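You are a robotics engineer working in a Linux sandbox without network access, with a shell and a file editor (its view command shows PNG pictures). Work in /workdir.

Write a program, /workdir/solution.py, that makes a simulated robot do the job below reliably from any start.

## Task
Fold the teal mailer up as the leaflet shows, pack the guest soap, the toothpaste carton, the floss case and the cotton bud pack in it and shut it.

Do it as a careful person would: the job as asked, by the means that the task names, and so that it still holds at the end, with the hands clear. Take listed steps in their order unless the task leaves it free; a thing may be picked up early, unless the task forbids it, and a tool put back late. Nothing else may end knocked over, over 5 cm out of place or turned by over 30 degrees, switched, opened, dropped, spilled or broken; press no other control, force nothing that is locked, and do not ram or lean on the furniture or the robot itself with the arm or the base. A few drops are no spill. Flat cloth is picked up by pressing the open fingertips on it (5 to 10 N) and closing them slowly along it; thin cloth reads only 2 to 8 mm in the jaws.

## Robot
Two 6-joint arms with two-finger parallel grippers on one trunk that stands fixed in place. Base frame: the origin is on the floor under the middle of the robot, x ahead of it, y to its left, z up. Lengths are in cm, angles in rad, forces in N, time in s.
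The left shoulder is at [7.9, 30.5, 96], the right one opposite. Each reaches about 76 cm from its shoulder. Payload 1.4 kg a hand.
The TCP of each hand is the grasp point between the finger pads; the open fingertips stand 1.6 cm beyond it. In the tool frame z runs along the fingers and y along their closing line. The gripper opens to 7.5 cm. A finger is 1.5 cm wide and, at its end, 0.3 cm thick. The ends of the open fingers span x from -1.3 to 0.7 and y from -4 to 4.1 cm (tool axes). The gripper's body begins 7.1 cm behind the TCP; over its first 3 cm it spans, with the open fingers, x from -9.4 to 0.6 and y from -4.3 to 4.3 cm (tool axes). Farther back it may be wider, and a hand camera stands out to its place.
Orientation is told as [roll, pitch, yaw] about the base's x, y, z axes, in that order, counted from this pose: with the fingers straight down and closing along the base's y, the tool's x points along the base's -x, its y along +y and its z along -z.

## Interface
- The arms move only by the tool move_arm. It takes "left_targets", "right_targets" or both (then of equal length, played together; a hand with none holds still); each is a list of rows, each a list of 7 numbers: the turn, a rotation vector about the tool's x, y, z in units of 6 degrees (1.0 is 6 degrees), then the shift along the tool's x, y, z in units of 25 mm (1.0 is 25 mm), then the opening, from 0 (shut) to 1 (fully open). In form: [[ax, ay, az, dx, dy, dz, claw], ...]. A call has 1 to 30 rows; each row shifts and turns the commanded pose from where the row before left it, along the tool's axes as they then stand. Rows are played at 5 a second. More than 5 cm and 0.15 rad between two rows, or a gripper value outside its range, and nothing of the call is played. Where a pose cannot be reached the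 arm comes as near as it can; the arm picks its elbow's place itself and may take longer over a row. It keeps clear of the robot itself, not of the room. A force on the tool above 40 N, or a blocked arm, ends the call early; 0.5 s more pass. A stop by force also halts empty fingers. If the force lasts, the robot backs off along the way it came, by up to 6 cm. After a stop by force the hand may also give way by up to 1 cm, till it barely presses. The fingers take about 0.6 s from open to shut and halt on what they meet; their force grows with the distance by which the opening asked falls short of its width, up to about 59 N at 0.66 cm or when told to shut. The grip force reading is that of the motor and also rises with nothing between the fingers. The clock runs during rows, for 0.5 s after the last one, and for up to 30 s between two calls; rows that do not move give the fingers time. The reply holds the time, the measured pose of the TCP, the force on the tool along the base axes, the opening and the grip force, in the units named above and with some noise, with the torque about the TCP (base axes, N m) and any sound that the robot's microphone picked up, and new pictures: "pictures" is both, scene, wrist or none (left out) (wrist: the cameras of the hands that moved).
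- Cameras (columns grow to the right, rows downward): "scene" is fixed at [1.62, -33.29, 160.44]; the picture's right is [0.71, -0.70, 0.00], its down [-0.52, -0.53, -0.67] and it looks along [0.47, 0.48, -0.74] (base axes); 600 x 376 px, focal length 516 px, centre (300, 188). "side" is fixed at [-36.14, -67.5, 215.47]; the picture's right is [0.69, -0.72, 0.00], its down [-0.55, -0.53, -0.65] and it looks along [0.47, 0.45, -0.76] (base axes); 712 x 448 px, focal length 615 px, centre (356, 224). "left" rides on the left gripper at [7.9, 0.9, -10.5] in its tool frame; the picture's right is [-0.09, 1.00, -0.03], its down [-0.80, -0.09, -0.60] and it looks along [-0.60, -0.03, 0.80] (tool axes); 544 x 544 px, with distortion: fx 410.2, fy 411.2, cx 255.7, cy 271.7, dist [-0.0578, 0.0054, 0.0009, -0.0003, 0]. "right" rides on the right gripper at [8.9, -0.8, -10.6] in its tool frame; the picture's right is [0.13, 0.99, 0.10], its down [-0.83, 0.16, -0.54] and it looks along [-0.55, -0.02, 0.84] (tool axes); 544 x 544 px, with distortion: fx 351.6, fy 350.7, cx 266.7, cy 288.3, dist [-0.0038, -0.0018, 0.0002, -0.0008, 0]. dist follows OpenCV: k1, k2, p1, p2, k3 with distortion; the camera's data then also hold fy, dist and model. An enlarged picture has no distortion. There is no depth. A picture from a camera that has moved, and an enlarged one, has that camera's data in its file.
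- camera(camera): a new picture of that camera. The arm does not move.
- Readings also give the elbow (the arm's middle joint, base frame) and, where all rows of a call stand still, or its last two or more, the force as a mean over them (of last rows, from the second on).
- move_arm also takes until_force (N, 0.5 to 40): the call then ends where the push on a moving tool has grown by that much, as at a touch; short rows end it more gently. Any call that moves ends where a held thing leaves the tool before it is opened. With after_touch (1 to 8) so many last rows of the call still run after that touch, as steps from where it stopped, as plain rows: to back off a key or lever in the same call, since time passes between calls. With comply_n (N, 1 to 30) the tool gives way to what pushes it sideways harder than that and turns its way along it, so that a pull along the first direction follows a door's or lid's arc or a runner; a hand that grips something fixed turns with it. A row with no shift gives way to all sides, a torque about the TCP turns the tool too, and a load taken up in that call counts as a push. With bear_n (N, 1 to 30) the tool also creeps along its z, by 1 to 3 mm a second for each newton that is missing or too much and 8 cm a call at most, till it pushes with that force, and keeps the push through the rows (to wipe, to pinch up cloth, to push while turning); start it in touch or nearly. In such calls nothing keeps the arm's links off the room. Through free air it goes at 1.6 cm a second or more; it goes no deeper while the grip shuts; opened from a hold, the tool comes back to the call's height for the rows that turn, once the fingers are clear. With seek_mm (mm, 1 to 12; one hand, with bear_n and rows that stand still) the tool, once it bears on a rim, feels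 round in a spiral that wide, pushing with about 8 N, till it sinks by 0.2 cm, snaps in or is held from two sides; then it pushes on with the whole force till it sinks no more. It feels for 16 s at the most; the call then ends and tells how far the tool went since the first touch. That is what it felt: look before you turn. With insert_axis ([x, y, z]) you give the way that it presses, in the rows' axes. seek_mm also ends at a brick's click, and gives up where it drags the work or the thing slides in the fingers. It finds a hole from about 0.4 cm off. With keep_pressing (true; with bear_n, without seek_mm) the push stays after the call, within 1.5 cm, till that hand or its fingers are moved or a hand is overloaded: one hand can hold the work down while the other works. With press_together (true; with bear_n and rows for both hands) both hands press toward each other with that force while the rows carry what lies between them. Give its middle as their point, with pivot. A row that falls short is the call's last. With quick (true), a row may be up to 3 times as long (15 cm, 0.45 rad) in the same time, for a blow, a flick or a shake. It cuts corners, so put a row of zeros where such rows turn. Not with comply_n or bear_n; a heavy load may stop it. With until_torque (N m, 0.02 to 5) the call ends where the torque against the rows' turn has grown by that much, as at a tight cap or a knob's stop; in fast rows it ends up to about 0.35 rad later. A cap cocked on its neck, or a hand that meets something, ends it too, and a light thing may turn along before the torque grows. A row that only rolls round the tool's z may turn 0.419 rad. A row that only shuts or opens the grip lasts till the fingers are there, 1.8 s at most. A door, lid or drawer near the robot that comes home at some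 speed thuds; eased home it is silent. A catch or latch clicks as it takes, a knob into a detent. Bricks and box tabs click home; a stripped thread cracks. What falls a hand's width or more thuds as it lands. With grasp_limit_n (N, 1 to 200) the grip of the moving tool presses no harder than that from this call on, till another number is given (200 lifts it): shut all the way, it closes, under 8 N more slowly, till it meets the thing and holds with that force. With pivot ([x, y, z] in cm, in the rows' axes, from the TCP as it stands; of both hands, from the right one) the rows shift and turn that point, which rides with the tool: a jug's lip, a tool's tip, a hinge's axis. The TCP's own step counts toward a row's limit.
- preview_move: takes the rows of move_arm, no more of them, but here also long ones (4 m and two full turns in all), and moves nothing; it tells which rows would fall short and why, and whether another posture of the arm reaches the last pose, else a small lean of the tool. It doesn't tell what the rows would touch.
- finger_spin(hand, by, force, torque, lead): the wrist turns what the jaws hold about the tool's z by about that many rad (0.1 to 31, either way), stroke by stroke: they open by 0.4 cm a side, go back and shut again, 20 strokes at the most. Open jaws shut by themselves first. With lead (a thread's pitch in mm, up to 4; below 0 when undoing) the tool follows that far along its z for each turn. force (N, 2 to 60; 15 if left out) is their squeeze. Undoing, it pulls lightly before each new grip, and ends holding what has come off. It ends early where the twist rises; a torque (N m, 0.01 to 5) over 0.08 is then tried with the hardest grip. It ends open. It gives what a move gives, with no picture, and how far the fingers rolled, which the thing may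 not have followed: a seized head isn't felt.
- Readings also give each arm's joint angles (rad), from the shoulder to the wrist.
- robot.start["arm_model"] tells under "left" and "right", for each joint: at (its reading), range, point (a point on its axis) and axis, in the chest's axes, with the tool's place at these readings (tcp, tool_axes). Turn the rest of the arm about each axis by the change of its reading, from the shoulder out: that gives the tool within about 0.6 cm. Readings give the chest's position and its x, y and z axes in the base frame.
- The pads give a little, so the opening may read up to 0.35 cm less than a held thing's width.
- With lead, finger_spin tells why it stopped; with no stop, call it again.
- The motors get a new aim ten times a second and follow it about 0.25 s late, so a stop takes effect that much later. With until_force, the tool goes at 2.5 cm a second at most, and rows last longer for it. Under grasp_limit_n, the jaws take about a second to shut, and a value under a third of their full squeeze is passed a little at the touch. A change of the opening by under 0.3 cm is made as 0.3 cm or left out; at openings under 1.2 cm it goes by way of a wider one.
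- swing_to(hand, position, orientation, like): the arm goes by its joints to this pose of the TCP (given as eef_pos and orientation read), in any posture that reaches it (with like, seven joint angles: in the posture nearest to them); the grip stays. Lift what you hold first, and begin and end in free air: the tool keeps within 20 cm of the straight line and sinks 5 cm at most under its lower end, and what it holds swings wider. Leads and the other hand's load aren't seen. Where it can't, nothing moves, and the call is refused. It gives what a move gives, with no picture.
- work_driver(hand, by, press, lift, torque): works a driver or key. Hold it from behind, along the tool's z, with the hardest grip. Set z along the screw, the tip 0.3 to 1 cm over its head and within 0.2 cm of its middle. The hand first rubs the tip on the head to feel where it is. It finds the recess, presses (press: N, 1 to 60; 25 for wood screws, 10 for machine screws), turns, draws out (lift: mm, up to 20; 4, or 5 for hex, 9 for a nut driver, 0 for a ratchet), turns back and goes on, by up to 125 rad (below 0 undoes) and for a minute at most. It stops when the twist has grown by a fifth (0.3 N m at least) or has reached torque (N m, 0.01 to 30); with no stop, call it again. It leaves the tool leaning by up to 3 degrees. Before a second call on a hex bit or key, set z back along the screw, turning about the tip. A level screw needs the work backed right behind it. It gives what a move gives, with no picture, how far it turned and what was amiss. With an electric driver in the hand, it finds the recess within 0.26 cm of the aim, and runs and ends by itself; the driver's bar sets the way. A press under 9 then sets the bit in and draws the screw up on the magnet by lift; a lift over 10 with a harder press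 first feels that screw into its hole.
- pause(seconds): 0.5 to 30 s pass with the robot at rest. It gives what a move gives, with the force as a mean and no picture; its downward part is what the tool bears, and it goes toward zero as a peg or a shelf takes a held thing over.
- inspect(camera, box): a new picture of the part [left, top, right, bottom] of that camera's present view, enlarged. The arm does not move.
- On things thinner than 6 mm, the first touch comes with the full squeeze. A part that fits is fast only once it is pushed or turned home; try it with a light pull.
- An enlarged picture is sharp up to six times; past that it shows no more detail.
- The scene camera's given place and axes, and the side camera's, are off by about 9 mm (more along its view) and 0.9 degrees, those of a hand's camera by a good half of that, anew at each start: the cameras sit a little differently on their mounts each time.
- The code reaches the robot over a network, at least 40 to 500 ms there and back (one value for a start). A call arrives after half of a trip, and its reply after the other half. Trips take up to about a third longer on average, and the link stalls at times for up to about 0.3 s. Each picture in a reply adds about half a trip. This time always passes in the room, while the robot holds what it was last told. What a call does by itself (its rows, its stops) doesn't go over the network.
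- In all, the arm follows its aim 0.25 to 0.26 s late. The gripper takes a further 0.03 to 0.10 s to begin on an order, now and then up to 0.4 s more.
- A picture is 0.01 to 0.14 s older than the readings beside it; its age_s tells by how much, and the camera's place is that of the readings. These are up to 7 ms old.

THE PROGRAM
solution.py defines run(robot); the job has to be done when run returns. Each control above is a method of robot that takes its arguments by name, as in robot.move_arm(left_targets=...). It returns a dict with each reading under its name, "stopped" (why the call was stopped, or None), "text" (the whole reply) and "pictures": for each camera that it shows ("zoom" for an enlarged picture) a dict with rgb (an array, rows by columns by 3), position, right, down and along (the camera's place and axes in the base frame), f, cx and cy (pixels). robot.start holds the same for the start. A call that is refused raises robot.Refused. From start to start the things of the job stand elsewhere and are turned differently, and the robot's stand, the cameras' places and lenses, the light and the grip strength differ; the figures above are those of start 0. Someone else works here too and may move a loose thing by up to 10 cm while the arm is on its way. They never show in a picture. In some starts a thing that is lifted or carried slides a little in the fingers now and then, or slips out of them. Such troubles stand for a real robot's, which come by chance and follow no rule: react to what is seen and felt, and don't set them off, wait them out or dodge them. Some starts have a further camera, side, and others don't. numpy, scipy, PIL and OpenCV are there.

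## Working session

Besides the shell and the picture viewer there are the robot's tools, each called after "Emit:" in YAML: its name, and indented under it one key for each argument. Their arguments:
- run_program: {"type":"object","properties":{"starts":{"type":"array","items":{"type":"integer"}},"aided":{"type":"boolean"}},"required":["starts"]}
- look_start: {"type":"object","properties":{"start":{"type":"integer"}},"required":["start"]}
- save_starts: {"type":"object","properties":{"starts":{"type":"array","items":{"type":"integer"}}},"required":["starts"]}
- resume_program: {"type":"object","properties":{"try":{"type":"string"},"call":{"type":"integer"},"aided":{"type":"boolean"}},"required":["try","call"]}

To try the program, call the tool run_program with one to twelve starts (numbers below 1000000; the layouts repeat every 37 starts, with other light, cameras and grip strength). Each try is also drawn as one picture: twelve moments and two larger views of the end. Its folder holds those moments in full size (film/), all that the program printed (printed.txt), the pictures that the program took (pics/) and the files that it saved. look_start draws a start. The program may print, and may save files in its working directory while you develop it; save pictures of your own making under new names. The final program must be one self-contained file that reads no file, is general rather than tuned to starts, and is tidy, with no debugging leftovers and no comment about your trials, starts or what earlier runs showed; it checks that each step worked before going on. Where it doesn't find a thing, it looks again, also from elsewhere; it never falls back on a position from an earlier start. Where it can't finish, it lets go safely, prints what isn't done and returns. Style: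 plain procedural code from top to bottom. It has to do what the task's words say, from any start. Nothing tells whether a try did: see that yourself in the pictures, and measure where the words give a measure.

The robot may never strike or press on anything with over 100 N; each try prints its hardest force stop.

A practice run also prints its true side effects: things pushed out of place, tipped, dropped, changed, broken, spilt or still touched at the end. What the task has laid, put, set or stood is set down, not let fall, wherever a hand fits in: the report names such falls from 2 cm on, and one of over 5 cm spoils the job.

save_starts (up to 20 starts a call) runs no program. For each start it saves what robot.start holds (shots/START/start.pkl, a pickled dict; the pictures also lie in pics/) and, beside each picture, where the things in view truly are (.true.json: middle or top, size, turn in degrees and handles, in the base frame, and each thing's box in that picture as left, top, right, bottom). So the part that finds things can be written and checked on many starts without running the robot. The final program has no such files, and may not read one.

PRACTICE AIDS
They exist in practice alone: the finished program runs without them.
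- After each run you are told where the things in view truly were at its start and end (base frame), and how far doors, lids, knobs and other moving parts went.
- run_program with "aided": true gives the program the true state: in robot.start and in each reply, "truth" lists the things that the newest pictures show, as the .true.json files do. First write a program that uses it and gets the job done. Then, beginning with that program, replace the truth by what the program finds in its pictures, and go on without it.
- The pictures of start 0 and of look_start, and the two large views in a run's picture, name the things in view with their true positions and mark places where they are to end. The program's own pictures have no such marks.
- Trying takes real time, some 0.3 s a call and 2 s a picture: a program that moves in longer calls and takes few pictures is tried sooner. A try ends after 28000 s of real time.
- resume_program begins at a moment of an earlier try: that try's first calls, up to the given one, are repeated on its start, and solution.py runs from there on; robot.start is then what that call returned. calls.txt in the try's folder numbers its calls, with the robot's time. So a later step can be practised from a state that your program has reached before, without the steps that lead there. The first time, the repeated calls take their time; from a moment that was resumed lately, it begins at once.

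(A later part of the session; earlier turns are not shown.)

```bash
cd /workdir && cp -r src old/src_095 && cat src/10_geom.py src/30_move.py src/50_model.py
```

```text
import math
import re
from contextlib import suppress
from functools import partial
from itertools import product
from types import SimpleNamespace

import cv2
import numpy as np
from scipy.ndimage import map_coordinates
from scipy.optimize import least_squares
from scipy.spatial.transform import Rotation

HANDS = ("left", "right")
UP = np.array([0.0, 0.0, 1.0])
S = SimpleNamespace()  # all that the program knows about the robot and the job


class Failed(Exception):
    """A step could not be done."""


# ---------------------------------------------------------------- geometry

def unit(v):
    v = np.asarray(v, float)
    return v / (np.linalg.norm(v) + 1e-12)


def cross(a, b):
    return np.array([a[1] * b[2] - a[2] * b[1], a[2] * b[0] - a[0] * b[2], a[0] * b[1] - a[1] * b[0]])


def rot(v):
    """Rotation matrix of a rotation vector."""
    a = math.sqrt(v[0] * v[0] + v[1] * v[1] + v[2] * v[2])
    if a < 1e-12:
        return np.eye(3)
    x, y, z, c, s = v[0] / a, v[1] / a, v[2] / a, math.cos(a), math.sin(a)
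    t = 1 - c
    return np.array([[c + x * x * t, x * y * t - z * s, x * z * t + y * s],
                     [x * y * t + z * s, c + y * y * t, y * z * t - x * s],
                     [x * z * t - y * s, y * z * t + x * s, c + z * z * t]])


def turn(axis, degrees):
    return rot(unit(axis) * math.radians(degrees))


def rotvec(R):
    v = np.array([R[2, 1] - R[1, 2], R[0, 2] - R[2, 0], R[1, 0] - R[0, 1]]) / 2
    s, c = math.sqrt(v @ v), (R[0, 0] + R[1, 1] + R[2, 2] - 1) / 2
    if c < -0.9:
        return Rotation.from_matrix(R).as_rotvec()
    return v * (math.atan2(s, c) / s) if s > 1e-9 else v


def pose(R=None, p=(0, 0, 0)):
    T = np.eye(4)
    if R is not None:
        T[:3, :3] = R
    T[:3, 3] = p
    return T


def inv(T):
    return pose(T[:3, :3].T, -T[:3, :3].T @ T[:3, 3])


def apply(T, X):
    return np.asarray(X, float) @ T[:3, :3].T + T[:3, 3]


def nudge(x):
    """Pose of a shift x[:3] and a rotation vector x[3:]."""
    return pose(rot(x[3:6]), x[:3])


def offset(T):
    return np.concatenate([T[:3, 3], rotvec(T[:3, :3])])


def shifted(T, d):
    return pose(T[:3, :3], T[:3, 3] + np.asarray(d, float))


def blend(A, B, t):
    return pose(A[:3, :3] @ rot(t * rotvec(A[:3, :3].T @ B[:3, :3])), A[:3, 3] + t * (B[:3, 3] - A[:3, 3]))


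def upright(x, y, z, yaw):
    return pose(turn(UP, yaw), (x, y, z))


def yaw_of(T):
    return math.degrees(math.atan2(T[1, 0], T[0, 0]))


def wrap(degrees):
    return (degrees + 180) % 360 - 180


def heading(degrees):
    return np.array([math.cos(math.radians(degrees)), math.sin(math.radians(degrees)), 0.0])


def bearing_of(v):
    return math.degrees(math.atan2(v[1], v[0]))


def orthonormal(R):
    u, _, vt = np.linalg.svd(R)
    return u @ vt


# ---------------------------------------------------------------- motion

def call(name, **arguments):
    reply = getattr(S.robot, name)(**arguments)
    if "left_eef_pos" in reply:
        S.reply, S.balls = reply, {}
    S.clicks += str(reply.get("heard")).count("click")
    return reply


def aim_at(hand, q):
    """Note where a hand is now aimed, and give the step to there in the units of a row."""
    arm = S.arm[hand]
    step = offset(inv(arm.aim) @ chain(arm, q)[0])
    arm.aim, arm.aim_joints = chain(arm, q)[0], q
    return [*map(float, step[3:] / math.radians(6)), *map(float, step[:3] / 2.5)]


def play(tracks, **options):
    """Play lists of (motor angles, opening), one for each moving hand."""
    while any(tracks.values()):
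        count, rows = min(30, max(len(track) for track in tracks.values())), {}
        whole = {hand: [(arm.aim_joints, arm.grip)] + tracks.get(hand, []) for hand, arm in S.arm.items()}
        for hand in tracks:
            part = (whole[hand] + whole[hand][-1:] * count)[1:count + 1]
            rows[hand + "_targets"] = [aim_at(hand, q) + [float(grip)] for q, grip in part]
            S.arm[hand].grip = part[-1][1]
        reply = call("move_arm", pictures="none", **rows, **options)
        trouble = reply["stopped"] or next((str(reply[key]) for key in reply if "reach" in key), None)
        if not trouble:
            tracks = {hand: track[count:] for hand, track in tracks.items()}
            continue
        row = re.search(r"row (\d+)", trouble)
        done, S.adrift = int(row[1]) if row else count, set(HANDS)
        for hand, track in whole.items():
            aim_at(hand, motor_angles(hand) if reply["stopped"] else track[:done][-1][0])
        if S.held or "left the tool" not in trouble:
            raise Failed("a move was cut short: " + trouble)
        # A panel that slides out from between the fingers stops the call, too; the move goes on.
        rest = {hand: track[done + 1:] or track[-1:] for hand, track in whole.items()}
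        tracks = {hand: [(q, track[0][1]) for q in joint_track(S.arm[hand], S.arm[hand].aim_joints, track[0][0], 1.0)] + track[1:]
                  for hand, track in rest.items()}


def steps_between(A, B, pace):
    d = offset(inv(A) @ B)
    return max(1, math.ceil(max(np.linalg.norm(d[:3]) / pace, np.linalg.norm(d[3:]) / min(0.11, 0.09 * pace)) - 1e-6))


def follow(paths, pace=2.5, grips=None, rest=0, **options):
    """Move the hands through lists of true tool poses at pace cm a row. grips holds an opening, or one for each pose."""
    grips = grips or {}
    tracks = {hand: [] for hand in paths}
    last = {hand: (aimed(hand), S.arm[hand].aim_joints) for hand in paths}
    for k in range(max(len(path) for path in paths.values())):
        goals = {hand: path[min(k, len(path) - 1)] for hand, path in paths.items()}
        count = max(steps_between(last[hand][0], goal, pace) for hand, goal in goals.items())
        for hand, goal in goals.items():
            begin, q = last[hand]
            openings = np.atleast_1d(grips.get(hand, S.arm[hand].grip))
            for i in range(count):
                q, room = solve(S.arm[hand], blend(begin, goal, (i + 1) / count), q)
                if room < 0:
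                    raise Failed(f"the {hand} hand cannot reach {np.round(goal[:3, 3], 1)}")
                tracks[hand].append((q, np.interp(k - 1 + (i + 1) / count, range(len(openings)), openings)))
            last[hand] = goal, q
    play({hand: track + track[-1:] * rest for hand, track in tracks.items()}, **options)


def go(hand, *path, grip=None, **options):
    follow({hand: path}, grips=None if grip is None else {hand: grip}, **options)


def settle(hand, target, close=0.2, rounds=2):
    """Shift a hand's aim until its fingertips are where a pose has them."""
    for _ in range(rounds):
        miss = apply(target, TIP) - apply(where(hand), TIP)
        if np.linalg.norm(miss) > close:
            go(hand, shifted(aimed(hand), miss * min(0.9, 1.2 / np.linalg.norm(miss))), pace=0.6, rest=1)


def lead(hand, target, opening):
    """Bring the fingertips slowly to a pose under a load that is not known."""
    go(hand, aimed(hand), shifted(target, apply(aimed(hand), TIP) - apply(where(hand), TIP)), grip=(S.arm[hand].grip, opening), pace=0.5, rest=1)
    settle(hand, target)


def set_grip(hand, opening, **options):
    play({hand: [(S.arm[hand].aim_joints, opening)] * 2}, **options)


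def joint_track(arm, begin, end, pace=3.0):
    """Motor angles on the straight way through joint space, in steps that a row can take."""
    count = 1
    while True:
        track = [begin + (end - begin) * i / count for i in range(count + 1)]
        poses = [chain(arm, q)[0] for q in track]
        need = max(steps_between(a, b, pace) for a, b in zip(poses, poses[1:]))
        if need == 1:
            return track[1:]
        count = count * need if count == 1 else count + max(1, count // 6)


def swing(goals, grips=None, rest=0):
    """Move the hands through joint space to motor angles."""
    play({hand: [(q, (grips or {}).get(hand, S.arm[hand].grip))
                 for q in joint_track(S.arm[hand], S.arm[hand].aim_joints, goal) + [goal] * rest]
          for hand, goal in goals.items()})


def renew_aim(hand):
    """Tell the robot a hand's aim outright: rows are steps, and a move that was cut short leaves their sum in doubt."""
    arm = S.arm[hand]
    call("swing_to", hand=hand, position=arm.aim[:3, 3].tolist(), like=np.insert(arm.aim_joints, 2, 0).tolist(),
         orientation=Rotation.from_matrix(arm.aim[:3, :3] @ TOOL_DOWN).as_euler("xyz").tolist())
    S.adrift.discard(hand)


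def posture(hand, target):
    """Motor angles for a true tool pose, found from a plain posture, and their room."""
    arm = S.arm[hand]
    bearing = math.atan2(target[1, 3] - arm.points[0][1], target[0, 3] - arm.points[0][0])
    roll = math.radians(wrap(math.degrees(math.atan2(-target[0, 1], target[1, 1]) - bearing)))
    return solve(arm, target, np.array([-arm.side * bearing, 0.6, 1.5, 0.8, 1.57, arm.side * roll]))


def placed(R, place, point=TIP):
    return pose(R, np.asarray(place, float) - R @ point)


def tool(tip, facing, lean=0.0, toward=0.0, point=TIP):
    """Tool pose with a point of it at tip. Upright, its camera would look toward the heading facing;
    the fingers then lean by some degrees so that they point toward another heading."""
    return placed(turn(cross(heading(toward), UP), lean) @ turn(UP, facing) @ TOOL_DOWN, tip, point)


def from_shoulder(hand, place):
    """Level distance and bearing of a place from a hand's shoulder."""
    way = place - S.arm[hand].points[0]
    return math.hypot(way[0], way[1]), bearing_of(way)


# ---------------------------------------------------------------- the mailer
# Its frame lies in the middle of the floor panel: x to its right, y to its back, z up.

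HALF = 0.15  # half the board's thickness


def mirrored(points):
    return points + [(-x, y) for x, y in points[::-1]]


def cut_panels():
    """For each panel: its parent, a point of its crease, the way it extends from there, and its outline when flat."""
    panels = {
        "floor": (None, (0, 0), (0, 1), mirrored([(10.33, -5.9), (10.33, 5.9)])),
        "front": ("floor", (0, -5.9), (0, -1), mirrored([(0.55, -11.05), (0.95, -11.45), (1.1, -12.0), (10.12, -12.0), (10.12, -5.9)])),
        "back": ("floor", (0, 5.9), (0, 1), mirrored([(10.12, 5.9), (10.12, 12.0)])),
        "lid": ("back", (0, 12.0), (0, 1), mirrored([(9.34, 12.0), (9.34, 23.53)])),
        "flap": ("lid", (0, 23.45), (0, 1), mirrored([(8.82, 23.45), (8.82, 26.8), (8.65, 27.64), (8.18, 28.36), (7.46, 28.83), (6.62, 29.0)]))}
    ear = [(9.98, 6.23), (15.17, 6.23), (15.59, 6.64), (15.59, 10.24), (13.1, 11.62), (9.98, 11.85)]
    wing = [(9.2, 12.28), (9.95, 12.38), (11.0, 12.86), (12.0, 13.68), (12.85, 14.65), (13.7, 15.85), (14.49, 17.17), (14.49, 21.0), (9.2, 22.9)]
    for side, s in (("right ", 1), ("left ", -1)):
        for name, parent, crease, outline in (
                ("front ear", "front", 9.98, [(x, -y) for x, y in ear]), ("back ear", "back", 9.98, ear),
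                ("outer", "floor", 10.33, [(10.33, -6.04), (16.58, -6.04), (16.58, 6.04), (10.33, 6.04)]),
                ("rim", side + "outer", 16.42, [(16.42, -5.66), (17.1, -5.64), (17.1, 5.64), (16.42, 5.66)]),
                ("inner", side + "rim", 17.1, [(17.1, -5.64), (23.16, -5.34), (23.16, 5.34), (17.1, 5.64)]),
                ("wing", "lid", 9.2, wing)):
            panels[side + name] = (parent, (s * crease, 0), (s, 0), [(s * x, y) for x, y in outline])
    return {name: SimpleNamespace(parent=parent, crease=np.array([*crease, 0.0]), way=np.array([*way, 0.0]), outline=np.array(outline, float))
            for name, (parent, crease, way, outline) in panels.items()}


PANELS = cut_panels()


def panel_poses(box, angles):
    """For each panel, the pose that takes its flat coordinates to the base frame."""
    poses = {}
    for name, panel in PANELS.items():
        R = turn(cross(panel.way, UP), angles.get(name, 0.0))
        poses[name] = poses[panel.parent] @ pose(R, panel.crease - R @ panel.crease) if panel.parent else box
    return poses


def border(outline, gap=0.5):
    """Points along an outline, with the outward direction at each."""
    sign = np.sign(np.sum(outline[:, 0] * np.roll(outline[:, 1], -1) - outline[:, 1] * np.roll(outline[:, 0], -1)))
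    points, normals = [], []
    for a, b in zip(outline, np.roll(outline, -1, 0)):
        count = max(1, int(np.linalg.norm(b - a) / gap))
        points += [(*(a + (i + 0.5) / count * (b - a)), 0.0) for i in range(count)]
        normals += [sign * unit([b[1] - a[1], a[0] - b[0], 0])] * count
    return np.array(points), np.array(normals)


def within(outline, point):
    return cv2.pointPolygonTest(outline.astype(np.float32), (float(point[0]), float(point[1])), False) >= 0


def is_tab(point):
    return abs(point[0]) > 23 and abs(abs(point[1]) - 3.1) < 1.4


def blank_border():
    points, normals = map(np.concatenate, zip(*[border(panel.outline) for panel in PANELS.values()]))
    free = np.array([not any(within(panel.outline, p) for panel in PANELS.values()) for p in points + 0.6 * normals])
    tab = np.array([is_tab(p) for p in points])
    return points[free & ~tab] + HALF * UP, normals[free & ~tab]


BLANK, BLANK_OUT = blank_border()
```

```bash
cd /workdir && cat src/80_walls.py src/82_sides.py
```

```text
# ---------------------------------------------------------------- the front and back walls
# The blank lies across the robot for these steps, with one hand on either end of it.

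def ends():
    """The hands at the blank's front and at its back, and the side of it that is nearer to the robot."""
    return ("left", "right", 1) if S.box[0, 0] < 0 else ("right", "left", -1)


def lift_edge(hand, name, along):
    for attempt in range(5):
        if S.angles[name] > 5.5:
            return
        hinge = hinge_of(name, along)
        S.angles[name] = max(S.angles[name], sprung(prise(hand, hinge, hinge.length, 14 + attempt, 30)))
        S.loose.add(name)
        look()
    raise Failed(f"the {name}'s edge does not come up")


def raise_front_edge():
    front, back, near = ends()
    pin(back, (near, 210, 40, -90), (3 * near, 1, 0.45), 23)
    lift_edge(front, "front", 4 * near)


def crease_flap():
    """Bend the flap up, which gives a hold for raising the back."""
    front, back, near = ends()
    pin(front, (near, 150, 42, 90), (2 * near, 15, 0.45), 23)
    lift_edge(back, "flap", 2 * near)
    hinge, angle = hinge_of("flap", 2 * near), S.angles["flap"]
    R = flat_on(back, spot(hinge, 0, 4), -hinge.flat, 48)
    slip_under(back, hinge, R, angle, hinge.length)
    go(back, *[pushing(back, hinge, R, a, 4.1, 1.1) for a in span(angle, 132)], pace=0.7, rest=1)
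    press_on(back, hinge, R, 134, 4.1, 1.1, 4, 2)
    go(back, *[pushing(back, hinge, R, a, 4.1, 0) for a in span(130, 50)], pace=1.2)
    withdraw(back, 4)
    look({"flap": 74}, by=[back])


def swing_lid_up():
    front, back, near = ends()
    pin(front, (near, 180, 32, 90), (3 * near, -2.5, 0.45), 20)
    hinge, root = hinge_of("back", 3 * near), hinge_of("flap", 3 * near)
    slope = polar(hinge, root.centre)[1]
    if slope < 7:
        T = placed(flat_on(back, root.centre, -hinge.flat, 90 - S.angles["flap"] - slope), spot(root, S.angles["flap"], 2.0, 0))
        way = [swung(hinge, a) @ swung(root, -0.35 * a) @ T for a in np.linspace(0, 40, 6)]
        reach(back, T, 0.4)
        set_grip(back, 0.0, grasp_limit_n=20)
        go(back, *way, pace=1.5, rest=2)
        go(back, *way[-2:1:-1], pace=1.5)
        let_go(back)
        look({"back": 14, "lid": -3})
    else:
        R = flat_on(back, spot(hinge, 0, 18), -hinge.flat, 45)
        reach(back, placed(R, spot(hinge, slope - 6, 19.5, 0)), 0.0, 2)
        go(back, placed(R, spot(hinge, max(1, slope - 9), 16, 0)), pace=1)
        go(back, *[pushing(back, hinge, R, a, 16, 1.1) for a in span(slope, 108)], pace=1.5, rest=1)
        go(back, *[pushing(back, hinge, R, a, 16, 0) for a in span(104, 42)], pace=2.5)
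        withdraw(back)
        look({"back": 46}, by=[back])


def fold_back():
    front, back, near = ends()
    pin(front, (near, 180, 32, 90), (3 * near, -2.5, 0.45), 20)
    hinge, angle = hinge_of("back", 3 * near), S.angles["back"]

    def axes(a):
        return flat_on(back, spot(hinge, 0, 6), -hinge.flat, np.interp(a, (55, 100), (68, 45)))

    reach(back, placed(axes(angle), spot(hinge, angle, 11, -3.5)), 0.0, 0)
    go(back, placed(axes(angle), spot(hinge, angle, 4.9, -0.8)), pace=1.5)
    go(back, *[pushing(back, hinge, axes(a), a, 4.9, np.interp(a, (angle, 95, 110), (0.3, 1.2, 2.4))) for a in span(angle, 136)], pace=0.7, rest=1)
    press_on(back, hinge, axes(136), 149, 4.8, 2.4, 6, 25)
    go(back, *[pushing(back, hinge, axes(136), a, 4.9, 0) for a in span(140, 70)], pace=1.2)
    withdraw(back)
    look({"back": 87, "lid": -20, "left back ear": -20, "right back ear": -20}, by=[back])


def fold_front():
    front, back, near = ends()
    pin(back, (near, 175, 20, 190), (4 * near, 1.7, 0.45), 23)
    hinge, angle = hinge_of("front", 2.5 * near), S.angles["front"]
    R = flat_on(front, spot(hinge, 0, 4), -hinge.flat, 48)
    slip_under(front, hinge, R, angle, hinge.length)
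    go(front, *[pushing(front, hinge, R, a, 4.7, 1.1) for a in span(angle, 136)], pace=0.7, rest=1)
    press_on(front, hinge, R, 149, 4.7, 1.1, 5, 25)
    go(front, *[pushing(front, hinge, R, a, 4.7, 0) for a in span(140, 70)], pace=1.2)
    withdraw(front)
    look({"front": 86, "left front ear": -8, "right front ear": -8}, by=[front])


def work_pose():
    return upright(WORK_X, 0, S.box[2, 3], -90)


def faces_robot():
    miss = inv(work_pose()) @ S.box
    return abs(yaw_of(miss)) < 6 and np.linalg.norm(miss[:2, 3]) < 2


def turn_box():
    """Take the mailer by its flap and slide it toward the pose in which it faces the robot."""
    park(*HANDS)
    look()
    hinge, angle, options = hinge_of("flap"), S.angles["flap"], []
    for hand in HANDS:
        for sign in (1, -1):
            z, y = -outward(hinge, angle), sign * outward(hinge, angle + 90)
            grip = inv(S.box) @ placed(np.c_[cross(y, z), y, z], spot(hinge, angle, 2.8, 0))
            if fits(hand, S.box @ grip @ pose(p=(0, 0, -5)), 0.5):
                q, way = posture(hand, S.box @ grip)[0], []
                for t in np.linspace(0, 1, 11):
                    q, room = solve(S.arm[hand], blend(S.box, work_pose(), t) @ grip, q)
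                    if room < 0.15 or body_gap(hand, q, 0) < 1:
                        break
                    way.append(blend(S.box, work_pose(), t))
                options.append((way, hand, grip))
    way, hand, grip = max(options, key=lambda option: len(option[0]), default=([], None, None))
    if len(way) < 2:
        raise Failed("the flap is out of reach")
    reach(hand, S.box @ grip, 0.5)
    set_grip(hand, 0.0, grasp_limit_n=20)
    go(hand, *[shifted(T @ grip, 0.6 * UP) for T in way], way[-1] @ grip, pace=1.2, rest=2)
    S.box = way[-1]
    let_go(hand, 0.5, 5)
    look(moved=5, by=[hand])


# ---------------------------------------------------------------- the ears and the side walls
# The mailer faces the robot from here on, so each hand has one side of it.

def hold_floor(hand):
    side = S.arm[hand].side
    pin(hand, (side, 80, 35, 55), (-5 * side, 0, 0.45), 14)


def fold_ear(hand, wall):
    hold_floor(other(hand))
    name, side = f"{hand} {wall} ear", -S.arm[hand].side
    hinge, angle = hinge_of(name, 7.6 if wall == "back" else -7.6), min(S.angles[name], -10 if wall == "back" else -40)
    level = SimpleNamespace(**vars(hinge) | {"normal": unit(hinge.normal * (1, 1, 0))})  # outside of a leaning wall, its ear's way dips to the table
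    stances = ((90, 140), (50, 40), (180, 105)) if wall == "back" else ((170, 165), (40, 28), (145, 200))

    def axes(a):
        return stance(side, *[np.interp(a, (0, 160), pair) for pair in stances])

    def aim(a, share):
        return pushing(hand, hinge if a > 0 else level, axes(a), a, 4.5, share, -0.55)

    reach(hand, placed(axes(angle), spot(level, angle, 4.5, -2.0)), 0.0, 4)
    go(hand, aim(angle - 5, 0), *[aim(a, 1.1) for a in span(angle, 172)], pace=0.7, rest=4)
    if S.angles[name] > 60:
        call("pause", seconds=10)
    go(hand, *[aim(a, 0) for a in span(170, 70)], pace=1.2)
    withdraw(hand, 5)
    look({name: 95})


def square_wall(hand, wall):
    """Set a wall upright by its ear."""
    side, end, before = -S.arm[hand].side, 1 if wall == "back" else -1, min(S.angles[wall], 86)
    hinge, T = hinge_of(wall), placed(stance(side, 90, 35 + 10 * end, 90), at(9.85 * side, 2.2 * end, 3.2))
    reach(hand, swung(hinge, before - 90) @ T, 0.4, 5)
    set_grip(hand, 0.0, grasp_limit_n=8)
    go(hand, *[swung(hinge, a - 90) @ T for a in span(before, 92)], bearing_on(hand, swung(hinge, 4) @ T, -2 * UP), pace=0.4, rest=2)
    if wall == "front":  # with its ear down on the floor it leans in, where the side's rim would catch on it
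        T = swung(hinge, -3.5) @ where(hand)
        go(hand, T, pace=0.4)
        settle(hand, T, 0.12, 4)
    let_go(hand)
    look({wall: 88})


def rolling(hand, turned):
    """Aim and opening of a hand whose inner pad has turned the inner wall so far, while its outer pad backs the outer wall."""
    side = -S.arm[hand].side
    hinge = hinge_of(hand + " outer", np.interp(turned, (150, 230), (-0.3, 0.4)))
    outer = min(90, turned - 20)
    rim = outer + np.interp(turned - outer, (20, 60, 125), (8, 35, 96))
    radius = np.interp(turned, (30, 70, 185, 238), (4.5, 2.8, 2.8, 5.3))
    place = spot(hinge, turned, radius, -HALF) + 6.09 * outward(hinge, outer) + 0.68 * outward(hinge, rim)
    lean, forward = np.interp(turned, (110, 180, 225, 240), (48, 30, 10, 0)), np.interp(turned, (60, 150, 230), (0, 20, 30))
    R = S.box[:3, :3] @ turn((0, side, 0), lean) @ tool((0, 0, 0), 90, forward, 90)[:3, :3]
    gap = (np.interp(turned, (112, 130, 170, 195), (2.0, 1.2, 1.0, HALF)) + (hinge.centre - place) @ hinge.flat) / math.cos(math.radians(lean))
    gap = min(gap, 7.5) if turned > 112 else np.interp(turned, (75, 108), (0, 5.2))
    pad = np.array([TIP[0], side * gap / 2, TIP[2]])
    force = np.interp(turned, (100, 118, 200, 238), (1.4, 4.0, 4.0, 1.0)) * outward(hinge, turned + 90) - np.interp(turned, (180, 210, 238), (0, 3, 1)) * hinge.flat
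    return bearing_on(hand, placed(R, place, pad), force, pad), gap / 7.5


def side_edge(hand):
    """Distance and angle of a side's free edge from the floor's crease."""
    return polar(hinge_of(hand + " outer"), apply(panel_poses(S.box, S.angles)[hand + " inner"], (-23.2 * S.arm[hand].side, 0, 0)))


def lift_side(hand):
    hold_floor(other(hand))
    S.angles[hand + " inner"] = sprung(0.63 * prise(hand, hinge_of(hand + " rim"), 6.74, 10, 42, 2))
    S.loose.add(hand + " inner")
    look()


def roll_over(hand):
    """Raise a side wall and roll it over the ears, till the fingers stand on either side of it."""
    side, hinge, (radius, angle) = -S.arm[hand].side, hinge_of(hand + " outer", -0.3), side_edge(hand)
    panels = descendants(hand + " outer")
    half_rolled = sum(S.angles[name] for name in panels) > 130
    aims, openings = zip(*[rolling(hand, a) for a in span(202 if half_rolled else 30, 240, 8)])
    if half_rolled:
        R, outer, pad = rolling(hand, 100)[0][:3, :3], S.angles[hand + " outer"], TIP - (0, 3.75 * side, 0)
        reach(hand, placed(R, spot(hinge, outer, 5, -0.9), pad), 1.0, 3)
        go(hand, *[bearing_on(hand, placed(R, spot(hinge, a, 5, -HALF), pad), 2 * outward(hinge, a + 90), pad) for a in span(outer, 90)], pace=0.8)
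    elif angle < 30:
        slip_under(hand, hinge, stance(side, 90, 48, 180), angle, radius)
    else:
        reach(hand, aims[0], 0.0, 2)
    S.angles |= dict.fromkeys(panels, 60.0)
    S.loose |= set(panels)
    with suppress(Failed):  # the wall may shut with a jerk, which stops the move
        go(hand, *aims, grip=openings, pace=0.8, rest=1)
    if np.linalg.norm(tip_of(hand) - at(9 * side, 0.3, 1.9)) > 2:
        raise Failed("the fingers do not go down beside the wall")


def squeeze_wall(hand):
    """Squeeze a rolled wall's tabs across the floor, then stroke them down into their slots with a light grip."""
    side = -S.arm[hand].side
    R = stance(side, 90, 30, 90)
    go(S.pin.hand, bearing_on(S.pin.hand, S.pin.pose, -6 * UP), pace=1.0)
    for squeeze in (12, 24, 36, 200, 200):
        with suppress(Failed):
            go(hand, placed(R, at((10.48 - min(width(hand), 2.8) / 2) * side, 0.4, 1.2)), grip=0.0, rest=2, grasp_limit_n=squeeze)
        if width(hand) < 0.95:
            break
    go(S.pin.hand, braced(0 * UP), pace=1.0)
    T = placed(R, at(10.05 * side, 0.4, 1.2))
    go(hand, T, grasp_limit_n=5, rest=2)
    for force, push in ((9, 0), (15, 3), (22, 6), (28, 8), (28, 8)):  # an outward push puts the friction on the inner wall
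        go(hand, bearing_on(hand, T, push * side * S.box[:3, 0] - force * UP), pace=0.7, rest=2)
        if S.clicks:
            return
        T = placed(R, at(10.05 * side, 0.4, 2.2))
        go(hand, where(hand))
        set_grip(hand, 1.25 / 7.5, grasp_limit_n=200)
        go(hand, shifted(T, 0.4 * UP), pace=0.5)
        set_grip(hand, 0.85 / 7.5)


def roll_side(hand):
    """Roll a side wall in and press it till its tabs click."""
    hold_floor(other(hand))
    for wall, least in (("back", 180), ("front", 180), ("back", 83), ("front", 83)):
        if not S.latched and S.angles[hand + " outer"] < 25 and S.angles[wall] < least:
            square_wall(hand, wall)
    roll_over(hand)
    squeeze_wall(hand)
    let_go(hand, 0.4, 7)
    rolled = dict.fromkeys(descendants(hand + " outer"), 90.0)
    look(rolled, by=[hand])
    if S.angles[hand + " outer"] > (70 if S.clicks else 82):
        S.angles |= rolled
        press_rim(hand)
        if S.clicks:
            locked = rolled | dict.fromkeys(("front", "back", hand + " front ear", hand + " back ear"), 90.0)
            S.angles, S.loose, S.latched, S.clicks = S.angles | locked, S.loose - set(locked), S.latched | {hand}, 0


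def hold_rim(hand):
    side = S.arm[hand].side
    pin(hand, (side, 90, 52, 0), (-10 * side, 0, 6.45), 15)


def press_rim(hand):
    """Feel for the top of a rolled wall and press it home."""
    side = -S.arm[hand].side
    for x in (9.9, 10.4, 9.3):
        T = placed(stance(side, 180, 20, 90), at(x * side, 0, 6.6))
        reach(hand, shifted(T, UP), 0.0, 2)
        go(hand, T, bearing_on(hand, T, -5 * UP), pace=0.5, rest=1)
        if tip_of(hand)[2] > S.table + 6.05:
            go(hand, bearing_on(hand, T, -12 * UP), bearing_on(hand, T, -25 * UP), pace=0.7, rest=1)
            go(hand, bearing_on(hand, T, -10 * UP), T, shifted(T, 3 * UP), pace=1)
            return
        go(hand, shifted(T, 3 * UP), pace=1)
```

```bash
cd /workdir && grep "FAILED\|!!" runs/095*/log.txt | cut -c1-250
```

```text
runs/095_start75/log.txt:  FAILED 260 Failed('the mailer is not seen as it should be') ['swing_lid_up:1884', 'look:2408', 'look:1181']
runs/095_start76/log.txt:  !! 448 stopped in row 5 (right hand): the force on the tool passed its limit at 167 N (the readings are from after the stop); the commanded pose is now the measured one []
runs/095_start76/log.txt:  FAILED 448 Failed('a move was cut short: stopped in row 5 (right hand): the force on the tool passed its limit at 167 N (the readings are from after the stop); the commanded pose is now the measured one') ['roll_side:2081',
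runs/095_start79/log.txt:  !! 81 stopped in row 13 (left hand): the held thing left the tool; the commanded pose is now the measured one []
runs/095_start79/log.txt:  FAILED 81 Failed('a move was cut short: stopped in row 13 (left hand): the held thing left the tool; the commanded pose is now the measured one') ['set_aside:1706', 'lay_down:1628', 'carry_to:1612', 'bring:1595', 'go:301', 
runs/095_start79/log.txt:  !! 535 stopped in row 17 (left hand): the held thing left the tool; the commanded pose is now the measured one []
runs/095_start79/log.txt:  FAILED 535 Failed('a move was cut short: stopped in row 17 (left hand): the held thing left the tool; the commanded pose is now the measured one') ['pack:2182', 'put_in:2158', 'carry_to:1612', 'bring:1595', 'go:301', 'follo
runs/095_start80/log.txt:  !! 503 stopped in row 2 (right hand): the held thing left the tool; the commanded pose is now the measured one []
runs/095_start80/log.txt:  !! 509 stopped in row 2 (right hand): the held thing left the tool; the commanded pose is now the measured one []
runs/095_start80/log.txt:  !! 516 stopped in row 26 (right hand): the held thing left the tool; the commanded pose is now the measured one []
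runs/095_start80/log.txt:  !! 517 stopped in row 2 (right hand): the held thing left the tool; the commanded pose is now the measured one []
runs/095_start80/log.txt:  !! 553 stopped in row 2 (right hand): the held thing left the tool; the commanded pose is now the measured one []
runs/095_start80/log.txt:  !! 559 stopped in row 2 (right hand): the held thing left the tool; the commanded pose is now the measured one []
runs/095_start80/log.txt:  !! 565 stopped in row 2 (right hand): the held thing left the tool; the commanded pose is now the measured one []
runs/095_start80/log.txt:  !! 566 stopped in row 2 (right hand): the held thing left the tool; the commanded pose is now the measured one []
runs/095_start80/log.txt:  !! 572 stopped in row 2 (right hand): the held thing left the tool; the commanded pose is now the measured one []
runs/095_start80/log.txt:  !! 599 stopped in row 2 (right hand): the held thing left the tool; the commanded pose is now the measured one []
runs/095_start80/log.txt:  !! 605 stopped in row 2 (right hand): the held thing left the tool; the commanded pose is now the measured one []
runs/095_start80/log.txt:  !! 611 stopped in row 2 (right hand): the held thing left the tool; the commanded pose is now the measured one []
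runs/095_start80/log.txt:  !! 617 stopped in row 2 (right hand): the held thing left the tool; the commanded pose is now the measured one []
runs/095_start80/log.txt:  !! 618 stopped in row 2 (right hand): the held thing left the tool; the commanded pose is now the measured one []
runs/095_start80/log.txt:  !! 645 stopped in row 2 (right hand): the held thing left the tool; the commanded pose is now the measured one []
runs/095_start80/log.txt:  !! 651 stopped in row 2 (right hand): the held thing left the tool; the commanded pose is now the measured one []
runs/095_start80/log.txt:  !! 657 stopped in row 2 (right hand): the held thing left the tool; the commanded pose is now the measured one []
runs/095_start80/log.txt:  !! 658 stopped in row 2 (right hand): the held thing left the tool; the commanded pose is now the measured one []
runs/095_start80/log.txt:  !! 664 stopped in row 2 (right hand): the held thing left the tool; the commanded pose is now the measured one []
runs/095_start81/log.txt:  !! 567 stopped in row 6 (right hand): the held thing left the tool; the commanded pose is now the measured one []
runs/095_start81/log.txt:  FAILED 567 Failed('a move was cut short: stopped in row 6 (right hand): the held thing left the tool; the commanded pose is now the measured one') ['pack:2182', 'put_in:2158', 'carry_to:1612', 'bring:1595', 'go:301', 'follo
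```

```bash
cd /workdir && cat src/70_touch.py src/88_job.py; cat dev/trace.py dev/ang.py
```

```text
# ---------------------------------------------------------------- working on the mailer with a fingertip

CREASE_MOMENT = 1.0  # N cm that a centimetre of crease resists with


def at(x, y, z):
    """The point at x, y of the mailer's frame and z above the table."""
    return apply(S.box, (x, y, z - HALF))


def stance(side, facing, lean=0.0, toward=0.0):
    """A tool's axes, with the headings counted in the mailer's frame; mirrored for side -1."""
    return S.box[:3, :3] @ tool((0, 0, 0), 90 + side * (facing - 90), lean, 90 + side * (toward - 90))[:3, :3]


def flat_on(hand, place, push, lean):
    """A tool's axes with the flat of its fingers toward a push, leaning into it."""
    toward = bearing_of(push)
    return tool(place, toward + 90 * np.sign(wrap(bearing_of(place - S.arm[hand].points[0]) - toward)), lean, toward)[:3, :3]


def tip_of(hand, point=TIP):
    return apply(where(hand), point)


def hinge_of(name, along=0.0, **angles):
    """A place on a panel's crease and the directions about it, with some hinges at other angles than now."""
    panel = PANELS[name]
    parent, axis = panel_poses(S.box, S.angles | angles)[panel.parent], np.abs(cross(UP, panel.way))
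    return SimpleNamespace(centre=apply(parent, panel.crease + along * axis), flat=parent[:3, :3] @ panel.way, normal=parent[:3, 2],
                           length=((panel.outline - panel.crease[:2]) @ panel.way[:2]).max(),
                           moment=CREASE_MOMENT * np.ptp(panel.outline @ axis[:2]))


def outward(hinge, angle):
    return math.cos(math.radians(angle)) * hinge.flat + math.sin(math.radians(angle)) * hinge.normal


def spot(hinge, angle, radius, inside=-0.35):
    return hinge.centre + radius * outward(hinge, angle) + inside * outward(hinge, angle + 90)


def polar(hinge, place):
    a, b = (place - hinge.centre) @ hinge.flat, (place - hinge.centre) @ hinge.normal
    return math.hypot(a, b), (math.degrees(math.atan2(b, a)) + 90) % 360 - 90


def swung(hinge, angle):
    return pose(p=hinge.centre) @ pose(turn(cross(hinge.flat, hinge.normal), angle)) @ pose(p=-hinge.centre)


def sprung(angle):
    """The angle at which a crease comes to rest after it was folded so far."""
    return max(0.0, 0.58 * (angle - 13))


def span(begin, end, step=12.0):
    return np.linspace(begin, end, 1 + max(1, math.ceil(abs(end - begin) / step)))[1:]


def pin(hand, axes, place, force):
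    """Hold the mailer down with shut fingertips, in a stance and at a place in its frame."""
    for _ in range(3):
        if is_pinning(hand) and np.linalg.norm((tip_of(hand) - at(*place))[:2]) < 2.5:
            return
        unpin()
        park(other(hand))
        T = placed(stance(*axes), at(*place))
        reach(hand, shifted(T, UP), 0.0)
        go(hand, T, bearing_on(hand, T, -force * UP), pace=0.8)
        S.pin = SimpleNamespace(hand=hand, pose=T, force=force)
        look()


def braced(push):
    """The aim of the pinning hand that takes its share of a sideways push."""
    return bearing_on(S.pin.hand, S.pin.pose, -S.pin.force * UP - 0.5 * push * (1, 1, 0))


def unpin():
    if S.pin:
        hand, force, T, S.pin = S.pin.hand, S.pin.force, where(S.pin.hand), None
        if force:
            go(hand, bearing_on(hand, T, -0.6 * force * UP), bearing_on(hand, T, -4 * UP), shifted(T, 1.5 * UP), pace=3.5)
            withdraw(hand, 5)
        else:
            let_go(hand, 0.35)


def prise(hand, hinge, length, push, top, creases=1):
    """Press a pad against a flat panel's edge, lift it by friction and turn it on to the angle top; tell how far it came."""
    R = flat_on(hand, spot(hinge, 0, length), -hinge.flat, 11)
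    pad = np.array([TIP[0], 2.3 * np.sign(R[:, 1] @ hinge.flat), TIP[2]])

    def aim(place, force):
        return bearing_on(hand, placed(R, place, pad), force, pad)

    edge = spot(hinge, 0, length, -HALF)
    reach(hand, placed(R, edge + 1.3 * hinge.flat + UP, pad), 0.6, 3)
    go(hand, aim(edge + 1.3 * hinge.flat, -3 * UP), aim(edge, -3 * UP - 3 * hinge.flat), pace=0.4, rest=1)
    length = min(length + 0.3, polar(hinge, tip_of(hand, pad))[0])
    follow({hand: [aim(spot(hinge, 0, length, -HALF), -3 * UP - push * hinge.flat)], S.pin.hand: [braced(-push * hinge.flat)]}, pace=0.6)
    angle, extra, held = 0.0, 0.0, True
    for _ in range(30):
        step = 4 if angle < 20 else 7
        lift = hinge.moment / length * np.interp(angle / creases, (0, 13, 25), (0.6, 1.35, 1.1))
        press = min(push, 3 + lift / math.tan(math.radians(max(1, angle - 12))))
        go(hand, aim(spot(hinge, angle + step, length, 0), (lift + extra) * outward(hinge, angle + 90) - press * outward(hinge, angle + step / 2)), pace=0.06 * step)
        before, (radius, angle) = angle, polar(hinge, tip_of(hand, pad))
        held = radius > 0.9 * length - 0.6 and angle < before + 25
        extra += np.clip(0.15 * (step - 0.5 - (angle - before)), -0.8, 0.6) * 6 / length
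        if angle > top or not held:
            break
    lowered = [aim(spot(hinge, a, length, 0), -outward(hinge, a)) for a in span(angle, 0.4 * angle)] if held else []
    follow({hand: lowered + [placed(R, spot(hinge, 0.4 * angle, length, 0) + 1.5 * hinge.flat + UP, pad)],
            S.pin.hand: [braced(0 * UP)]}, pace=0.8)
    withdraw(hand, 3)
    return angle if held else before


def pushing(hand, hinge, R, angle, radius, share, inside=-0.35, steep=0.0):
    """The aim of a fingertip that bears on a panel's outer face with a share of what its crease resists with."""
    place = spot(hinge, angle, radius, inside)
    r, a = polar(hinge, place)
    return bearing_on(hand, placed(R, place), share * hinge.moment / r * (outward(hinge, a + 90) - steep * outward(hinge, a)))


def pushed_angle(hand, hinge, inside=-0.35):
    radius, angle = polar(hinge, tip_of(hand))
    return angle - math.degrees(math.asin(np.clip(inside / radius, -1, 1)))


def slip_under(hand, hinge, R, angle, length):
    """Slide the shut fingertips under a panel's raised edge."""
    height = max(0.0, (length - 2) * math.sin(math.radians(angle)) - 1.0)
    edge, down = length * math.cos(math.radians(angle)), 2.5 * (height == 0) * UP
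    reach(hand, placed(R, spot(hinge, 0, edge + 1.4, height + 1)), 0.0, 2)
    go(hand, *[bearing_on(hand, placed(R, spot(hinge, 0, r, height)), -down) for r in (edge + 1.4, edge - 1.6)], pace=0.5)


def press_on(hand, hinge, R, goal, radius, share, most, seconds):
    """Bear harder on a panel until it has come to an angle, and keep it there while the crease sets."""
    for _ in range(24):
        now = pushed_angle(hand, hinge)
        if seconds <= 0 or polar(hinge, tip_of(hand))[0] < 0.6 * radius:
            break
        if now > goal + 1.5 or now < goal - 1.5 and share < most:
            share = min(most, share + np.sign(goal - now) * np.clip(0.06 * abs(goal - now), 0.25, 0.6))
            go(hand, pushing(hand, hinge, R, np.clip(now, goal - 12, goal), radius, share, steep=0.25), pace=0.7, rest=1)
        if now > goal - 1.5 or share >= most:
            call("pause", seconds=2)
            seconds -= 2.5


# ---------------------------------------------------------------- the job

def stand_back():
    """Put down what is held, let go and take the hands clear."""
    free = [hand for hand in HANDS if not is_pinning(hand)]
    steps = [partial(let_go, hand, max(0.4, S.arm[hand].grip)) for hand in free] + [partial(park, hand) for hand in (*free, *HANDS, *HANDS)]
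    for step in [put_back] + steps:
        with suppress(Failed, S.robot.Refused):
            step()


def insist(what, done, step, *arguments, tries=4):
    """Do a step until it is seen to have worked."""
    trouble = "it does not come right"
    for _ in range(tries):
        if done():
            return
        try:
            step(*arguments)
        except (Failed, S.robot.Refused) as failure:
            trouble, held = failure, S.held
            stand_back()
            look({name: S.angles[name] for name in S.loose}, moved=4)
            if held:
                find_again(held.name)
    if not done():
        raise Failed(f"could not {what}: {trouble}")


def folded_past(name, angle):
    return lambda: S.angles[name] > angle


def look_around():
    find_blank()
    survey(6)
    find_things(list(THINGS))


def lay_out():
    for name in sorted(THINGS, key=lambda name: from_shoulder(nearest_hands(name)[0], S.things[name][:3, 3])[0]):
        insist(f"set the {name} aside", partial(is_aside, name), set_aside, name, tries=9)
    look(moved=2)
    insist("lay the flat mailer straight", lies_straight, push_blank, tries=16)


def fold_up():
    insist("raise the front's edge", folded_past("front", 5.5), raise_front_edge)
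    insist("crease the flap", folded_past("flap", 55), crease_flap)
    insist("raise the lid", folded_past("back", 40), swing_lid_up, tries=6)
    insist("fold the back wall", folded_past("back", 81), fold_back)
    insist("fold the front wall", folded_past("front", 81), fold_front)
    insist("turn the mailer", faces_robot, turn_box, tries=5)
    for hand in ("right", "left"):
        for wall in ("back", "front"):
            insist(f"fold the {hand} {wall} ear", folded_past(f"{hand} {wall} ear", 88), fold_ear, hand, wall)
    for hand in ("left", "right"):
        insist(f"lift the {hand} side", lambda: side_edge(hand)[1] > 2.5, lift_side, hand)
        insist(f"lock the {hand} side", lambda: hand in S.latched, roll_side, hand)


def pack_things():
    for name in SLOTS:
        insist(f"pack the {name}", partial(is_packed, name), pack, name, tries=12)


def shut():
    for hand in ("right", "left"):
        insist(f"fold the {hand} wing", folded_past(hand + " wing", 89), fold_wing, hand, tries=6)
    insist("crease the lid", folded_past("lid", 35), crease_lid, "right")
    insist("tuck the flap in", folded_past("lid", 68), tuck_flap, "right")  # with its flap out, the lid springs far open
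    insist("shut the lid", lambda: "lid" in S.latched, press_lid, "right")


def run(robot):
    begin(robot)
    try:
        look_around()
        lay_out()
        survey(3)
        fold_up()
        pack_things()
        shut()
        print("The mailer is folded, packed and shut.")
    except (Failed, robot.Refused) as trouble:
        print(f"Not finished: {trouble}. The steps after that are not done either.")
    stand_back()
exec(open('/workdir/dev/off.py').read())
d=sorted(glob.glob(f'/workdir/runs/{sys.argv[1]}*'))[-1]; L=pickle.load(open(d+'/log.pkl','rb'))
h=sys.argv[2]; a,b=int(sys.argv[3]),int(sys.argv[4])
sts=[e for e in L if 'state' in e]
for e in L:
    if not a<=e['n']<=b or e['name'] not in('move_arm','pause'): continue
    st=pickle.loads(zlib.decompress(([x for x in sts if x['n']>=e['n']] or sts[-1:])[0]['state'])); arm=st['arm'][h]; r=e['last']; B=st['box']
    q=solve_chain(arm,read_pose(r,h),np.array(r[h+'_joint angles'])[JOINTS])[0]
    T,A=true_pose(arm,q),true_pose(arm,e['aim'][h]); t=apply(T,TIP)
    print(e['n'],e['by'].split('>',1)[-1][-30:],'tip',apply(inv(B),t)+[0,0,HALF],'lag',B[:3,:3].T@(t-apply(A,TIP)),'F',(B[:3,:3].T@r[h+'_ft_force']).round(),'w',r[h+'_gripper_width'])
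"""ang.py RUN from to [names...]: true angles over calls"""
exec(open('/workdir/dev/off.py').read())
L=pickle.load(open(sorted(glob.glob(f'/workdir/runs/{sys.argv[1]}*'))[-1]+'/log.pkl','rb'))
for e in L:
    if int(sys.argv[2])<=e['n']<=int(sys.argv[3]):
        a={SHORT[x['name'][12:]]:round(x['now']) for x in e['reply'].get('truth') or [] if 'now' in x}
        if sys.argv[4:]: a={k:v for k,v in a.items() if any(w in k for w in sys.argv[4:])}
        if a: print(e['n'],e['by'][-30:],brief(a))
```

```bash
cd /workdir && grep -n "FAILED 448" runs/095_start76/log.txt | cut -c1-600; grep -n -B14 -A8 "FAILED 448" runs/095_start76/log.txt | cut -c1-260; sed -n 440,452p runs/095_start76/calls.txt | cut -c1-200
```

```text
68:  FAILED 448 Failed('a move was cut short: stopped in row 5 (right hand): the force on the tool passed its limit at 167 N (the readings are from after the stop); the commanded pose is now the measured one') ['roll_side:2081', 'squeeze_wall:2064', 'go:301', 'follow:297', 'play:268']
54-== fold the right front ear#1: call 363 t=735.8
55-   look[370-371] risc q0.53 at 41.2,0.1,-88 moved -0.4,0.1,1 err -0.0,0.1,-0 RfrontE=95/92
56-== fold the left back ear#1: call 371 t=755.6
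57-   look[378-379] sisc q0.54 at 41.3,0.2,-88 moved -0.1,0.1,0 err 0.0,0.0,-0 RbackE=88/92
58-   look[386-387] lesc q0.55 at 41.5,0.3,-88 moved -0.0,0.2,-0 err 0.2,0.1,-0 RbackE=87/92 LbackE=92/93
59-== fold the left front ear#1: call 387 t=792.5
60-   look[394-395] lesc q0.54 at 41.2,0.3,-88 moved -0.0,-0.2,-0 err -0.0,0.1,-0 RbackE=87/92 LfrontE=95/91
61-== lift the left side#1: call 395 t=812.3
62-   prise 46
63-   look[413-415] sclesi q0.55 at 41.3,0.4,-88 moved -0.1,0.0,-0 err -0.0,0.2,-0 RbackE=87/92
64-== lock the left side#1: call 415 t=837.4
65-   look[423-425] siscle q0.57 at 41.6,0.1,-89 moved 0.3,0.3,-0 err 0.2,0.0,0 back=84/86
66-   look[434-436] silesc q0.57 at 41.5,0.1,-89 moved -0.0,-0.0,0 err 0.2,0.1,-1 front=86/87
67-  !! 448 stopped in row 5 (right hand): the force on the tool passed its limit at 167 N (the readings are from after the stop); the commanded pose is now the measured one []
68:  FAILED 448 Failed('a move was cut short: stopped in row 5 (right hand): the force on the tool passed its limit at 167 N (the readings are from after the stop); the commanded pose is now the measured one') ['roll_side:2081', 'squeeze_wall:2064', 'go:301', 
69-   look[458-459] scsi q0.51 at 41.6,-0.9,-90 moved 1.0,0.1,-1 err 0.1,-0.1,-1 front=86 back=84 lid=-17 flap=70 RfrontE=84 RbackE=92 LfrontE=79 LbackE=78 Louter=91 Lrim=56 Linner=42
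70-== lock the left side#2: call 459 t=916.3
71-   look[464-465] sisc q0.46 at 41.6,-0.8,-90 moved -0.1,0.0,0 err 0.1,-0.1,-1 RfrontE=79/85 Linner=43/100
72-  ~~ 468 click, click
73-   look[479-481] lesi q0.48 at 42.1,-1.0,-90 moved 0.2,0.4,-0 err 0.4,-0.1,0 RfrontE=79/85 Louter=89 Lrim=98 Linner=89/99
74-== lift the right side#1: call 486 t=974.0
75-   look[493-494] scsi q0.58 at 41.7,-0.9,-90 moved -0.1,-0.4,-0 err 0.0,-0.0,0 
76-   prise 42
440 882.5 s move_arm
441 886.3 s move_arm
442 888.1 s move_arm
443 889.3 s move_arm
444 890.8 s move_arm
445 892.0 s move_arm
446 893.8 s move_arm
447 894.9 s move_arm
448 896.5 s move_arm
449 897.2 s move_arm
450 898.4 s move_arm
451 900.0 s move_arm
452 905.4 s move_arm
```

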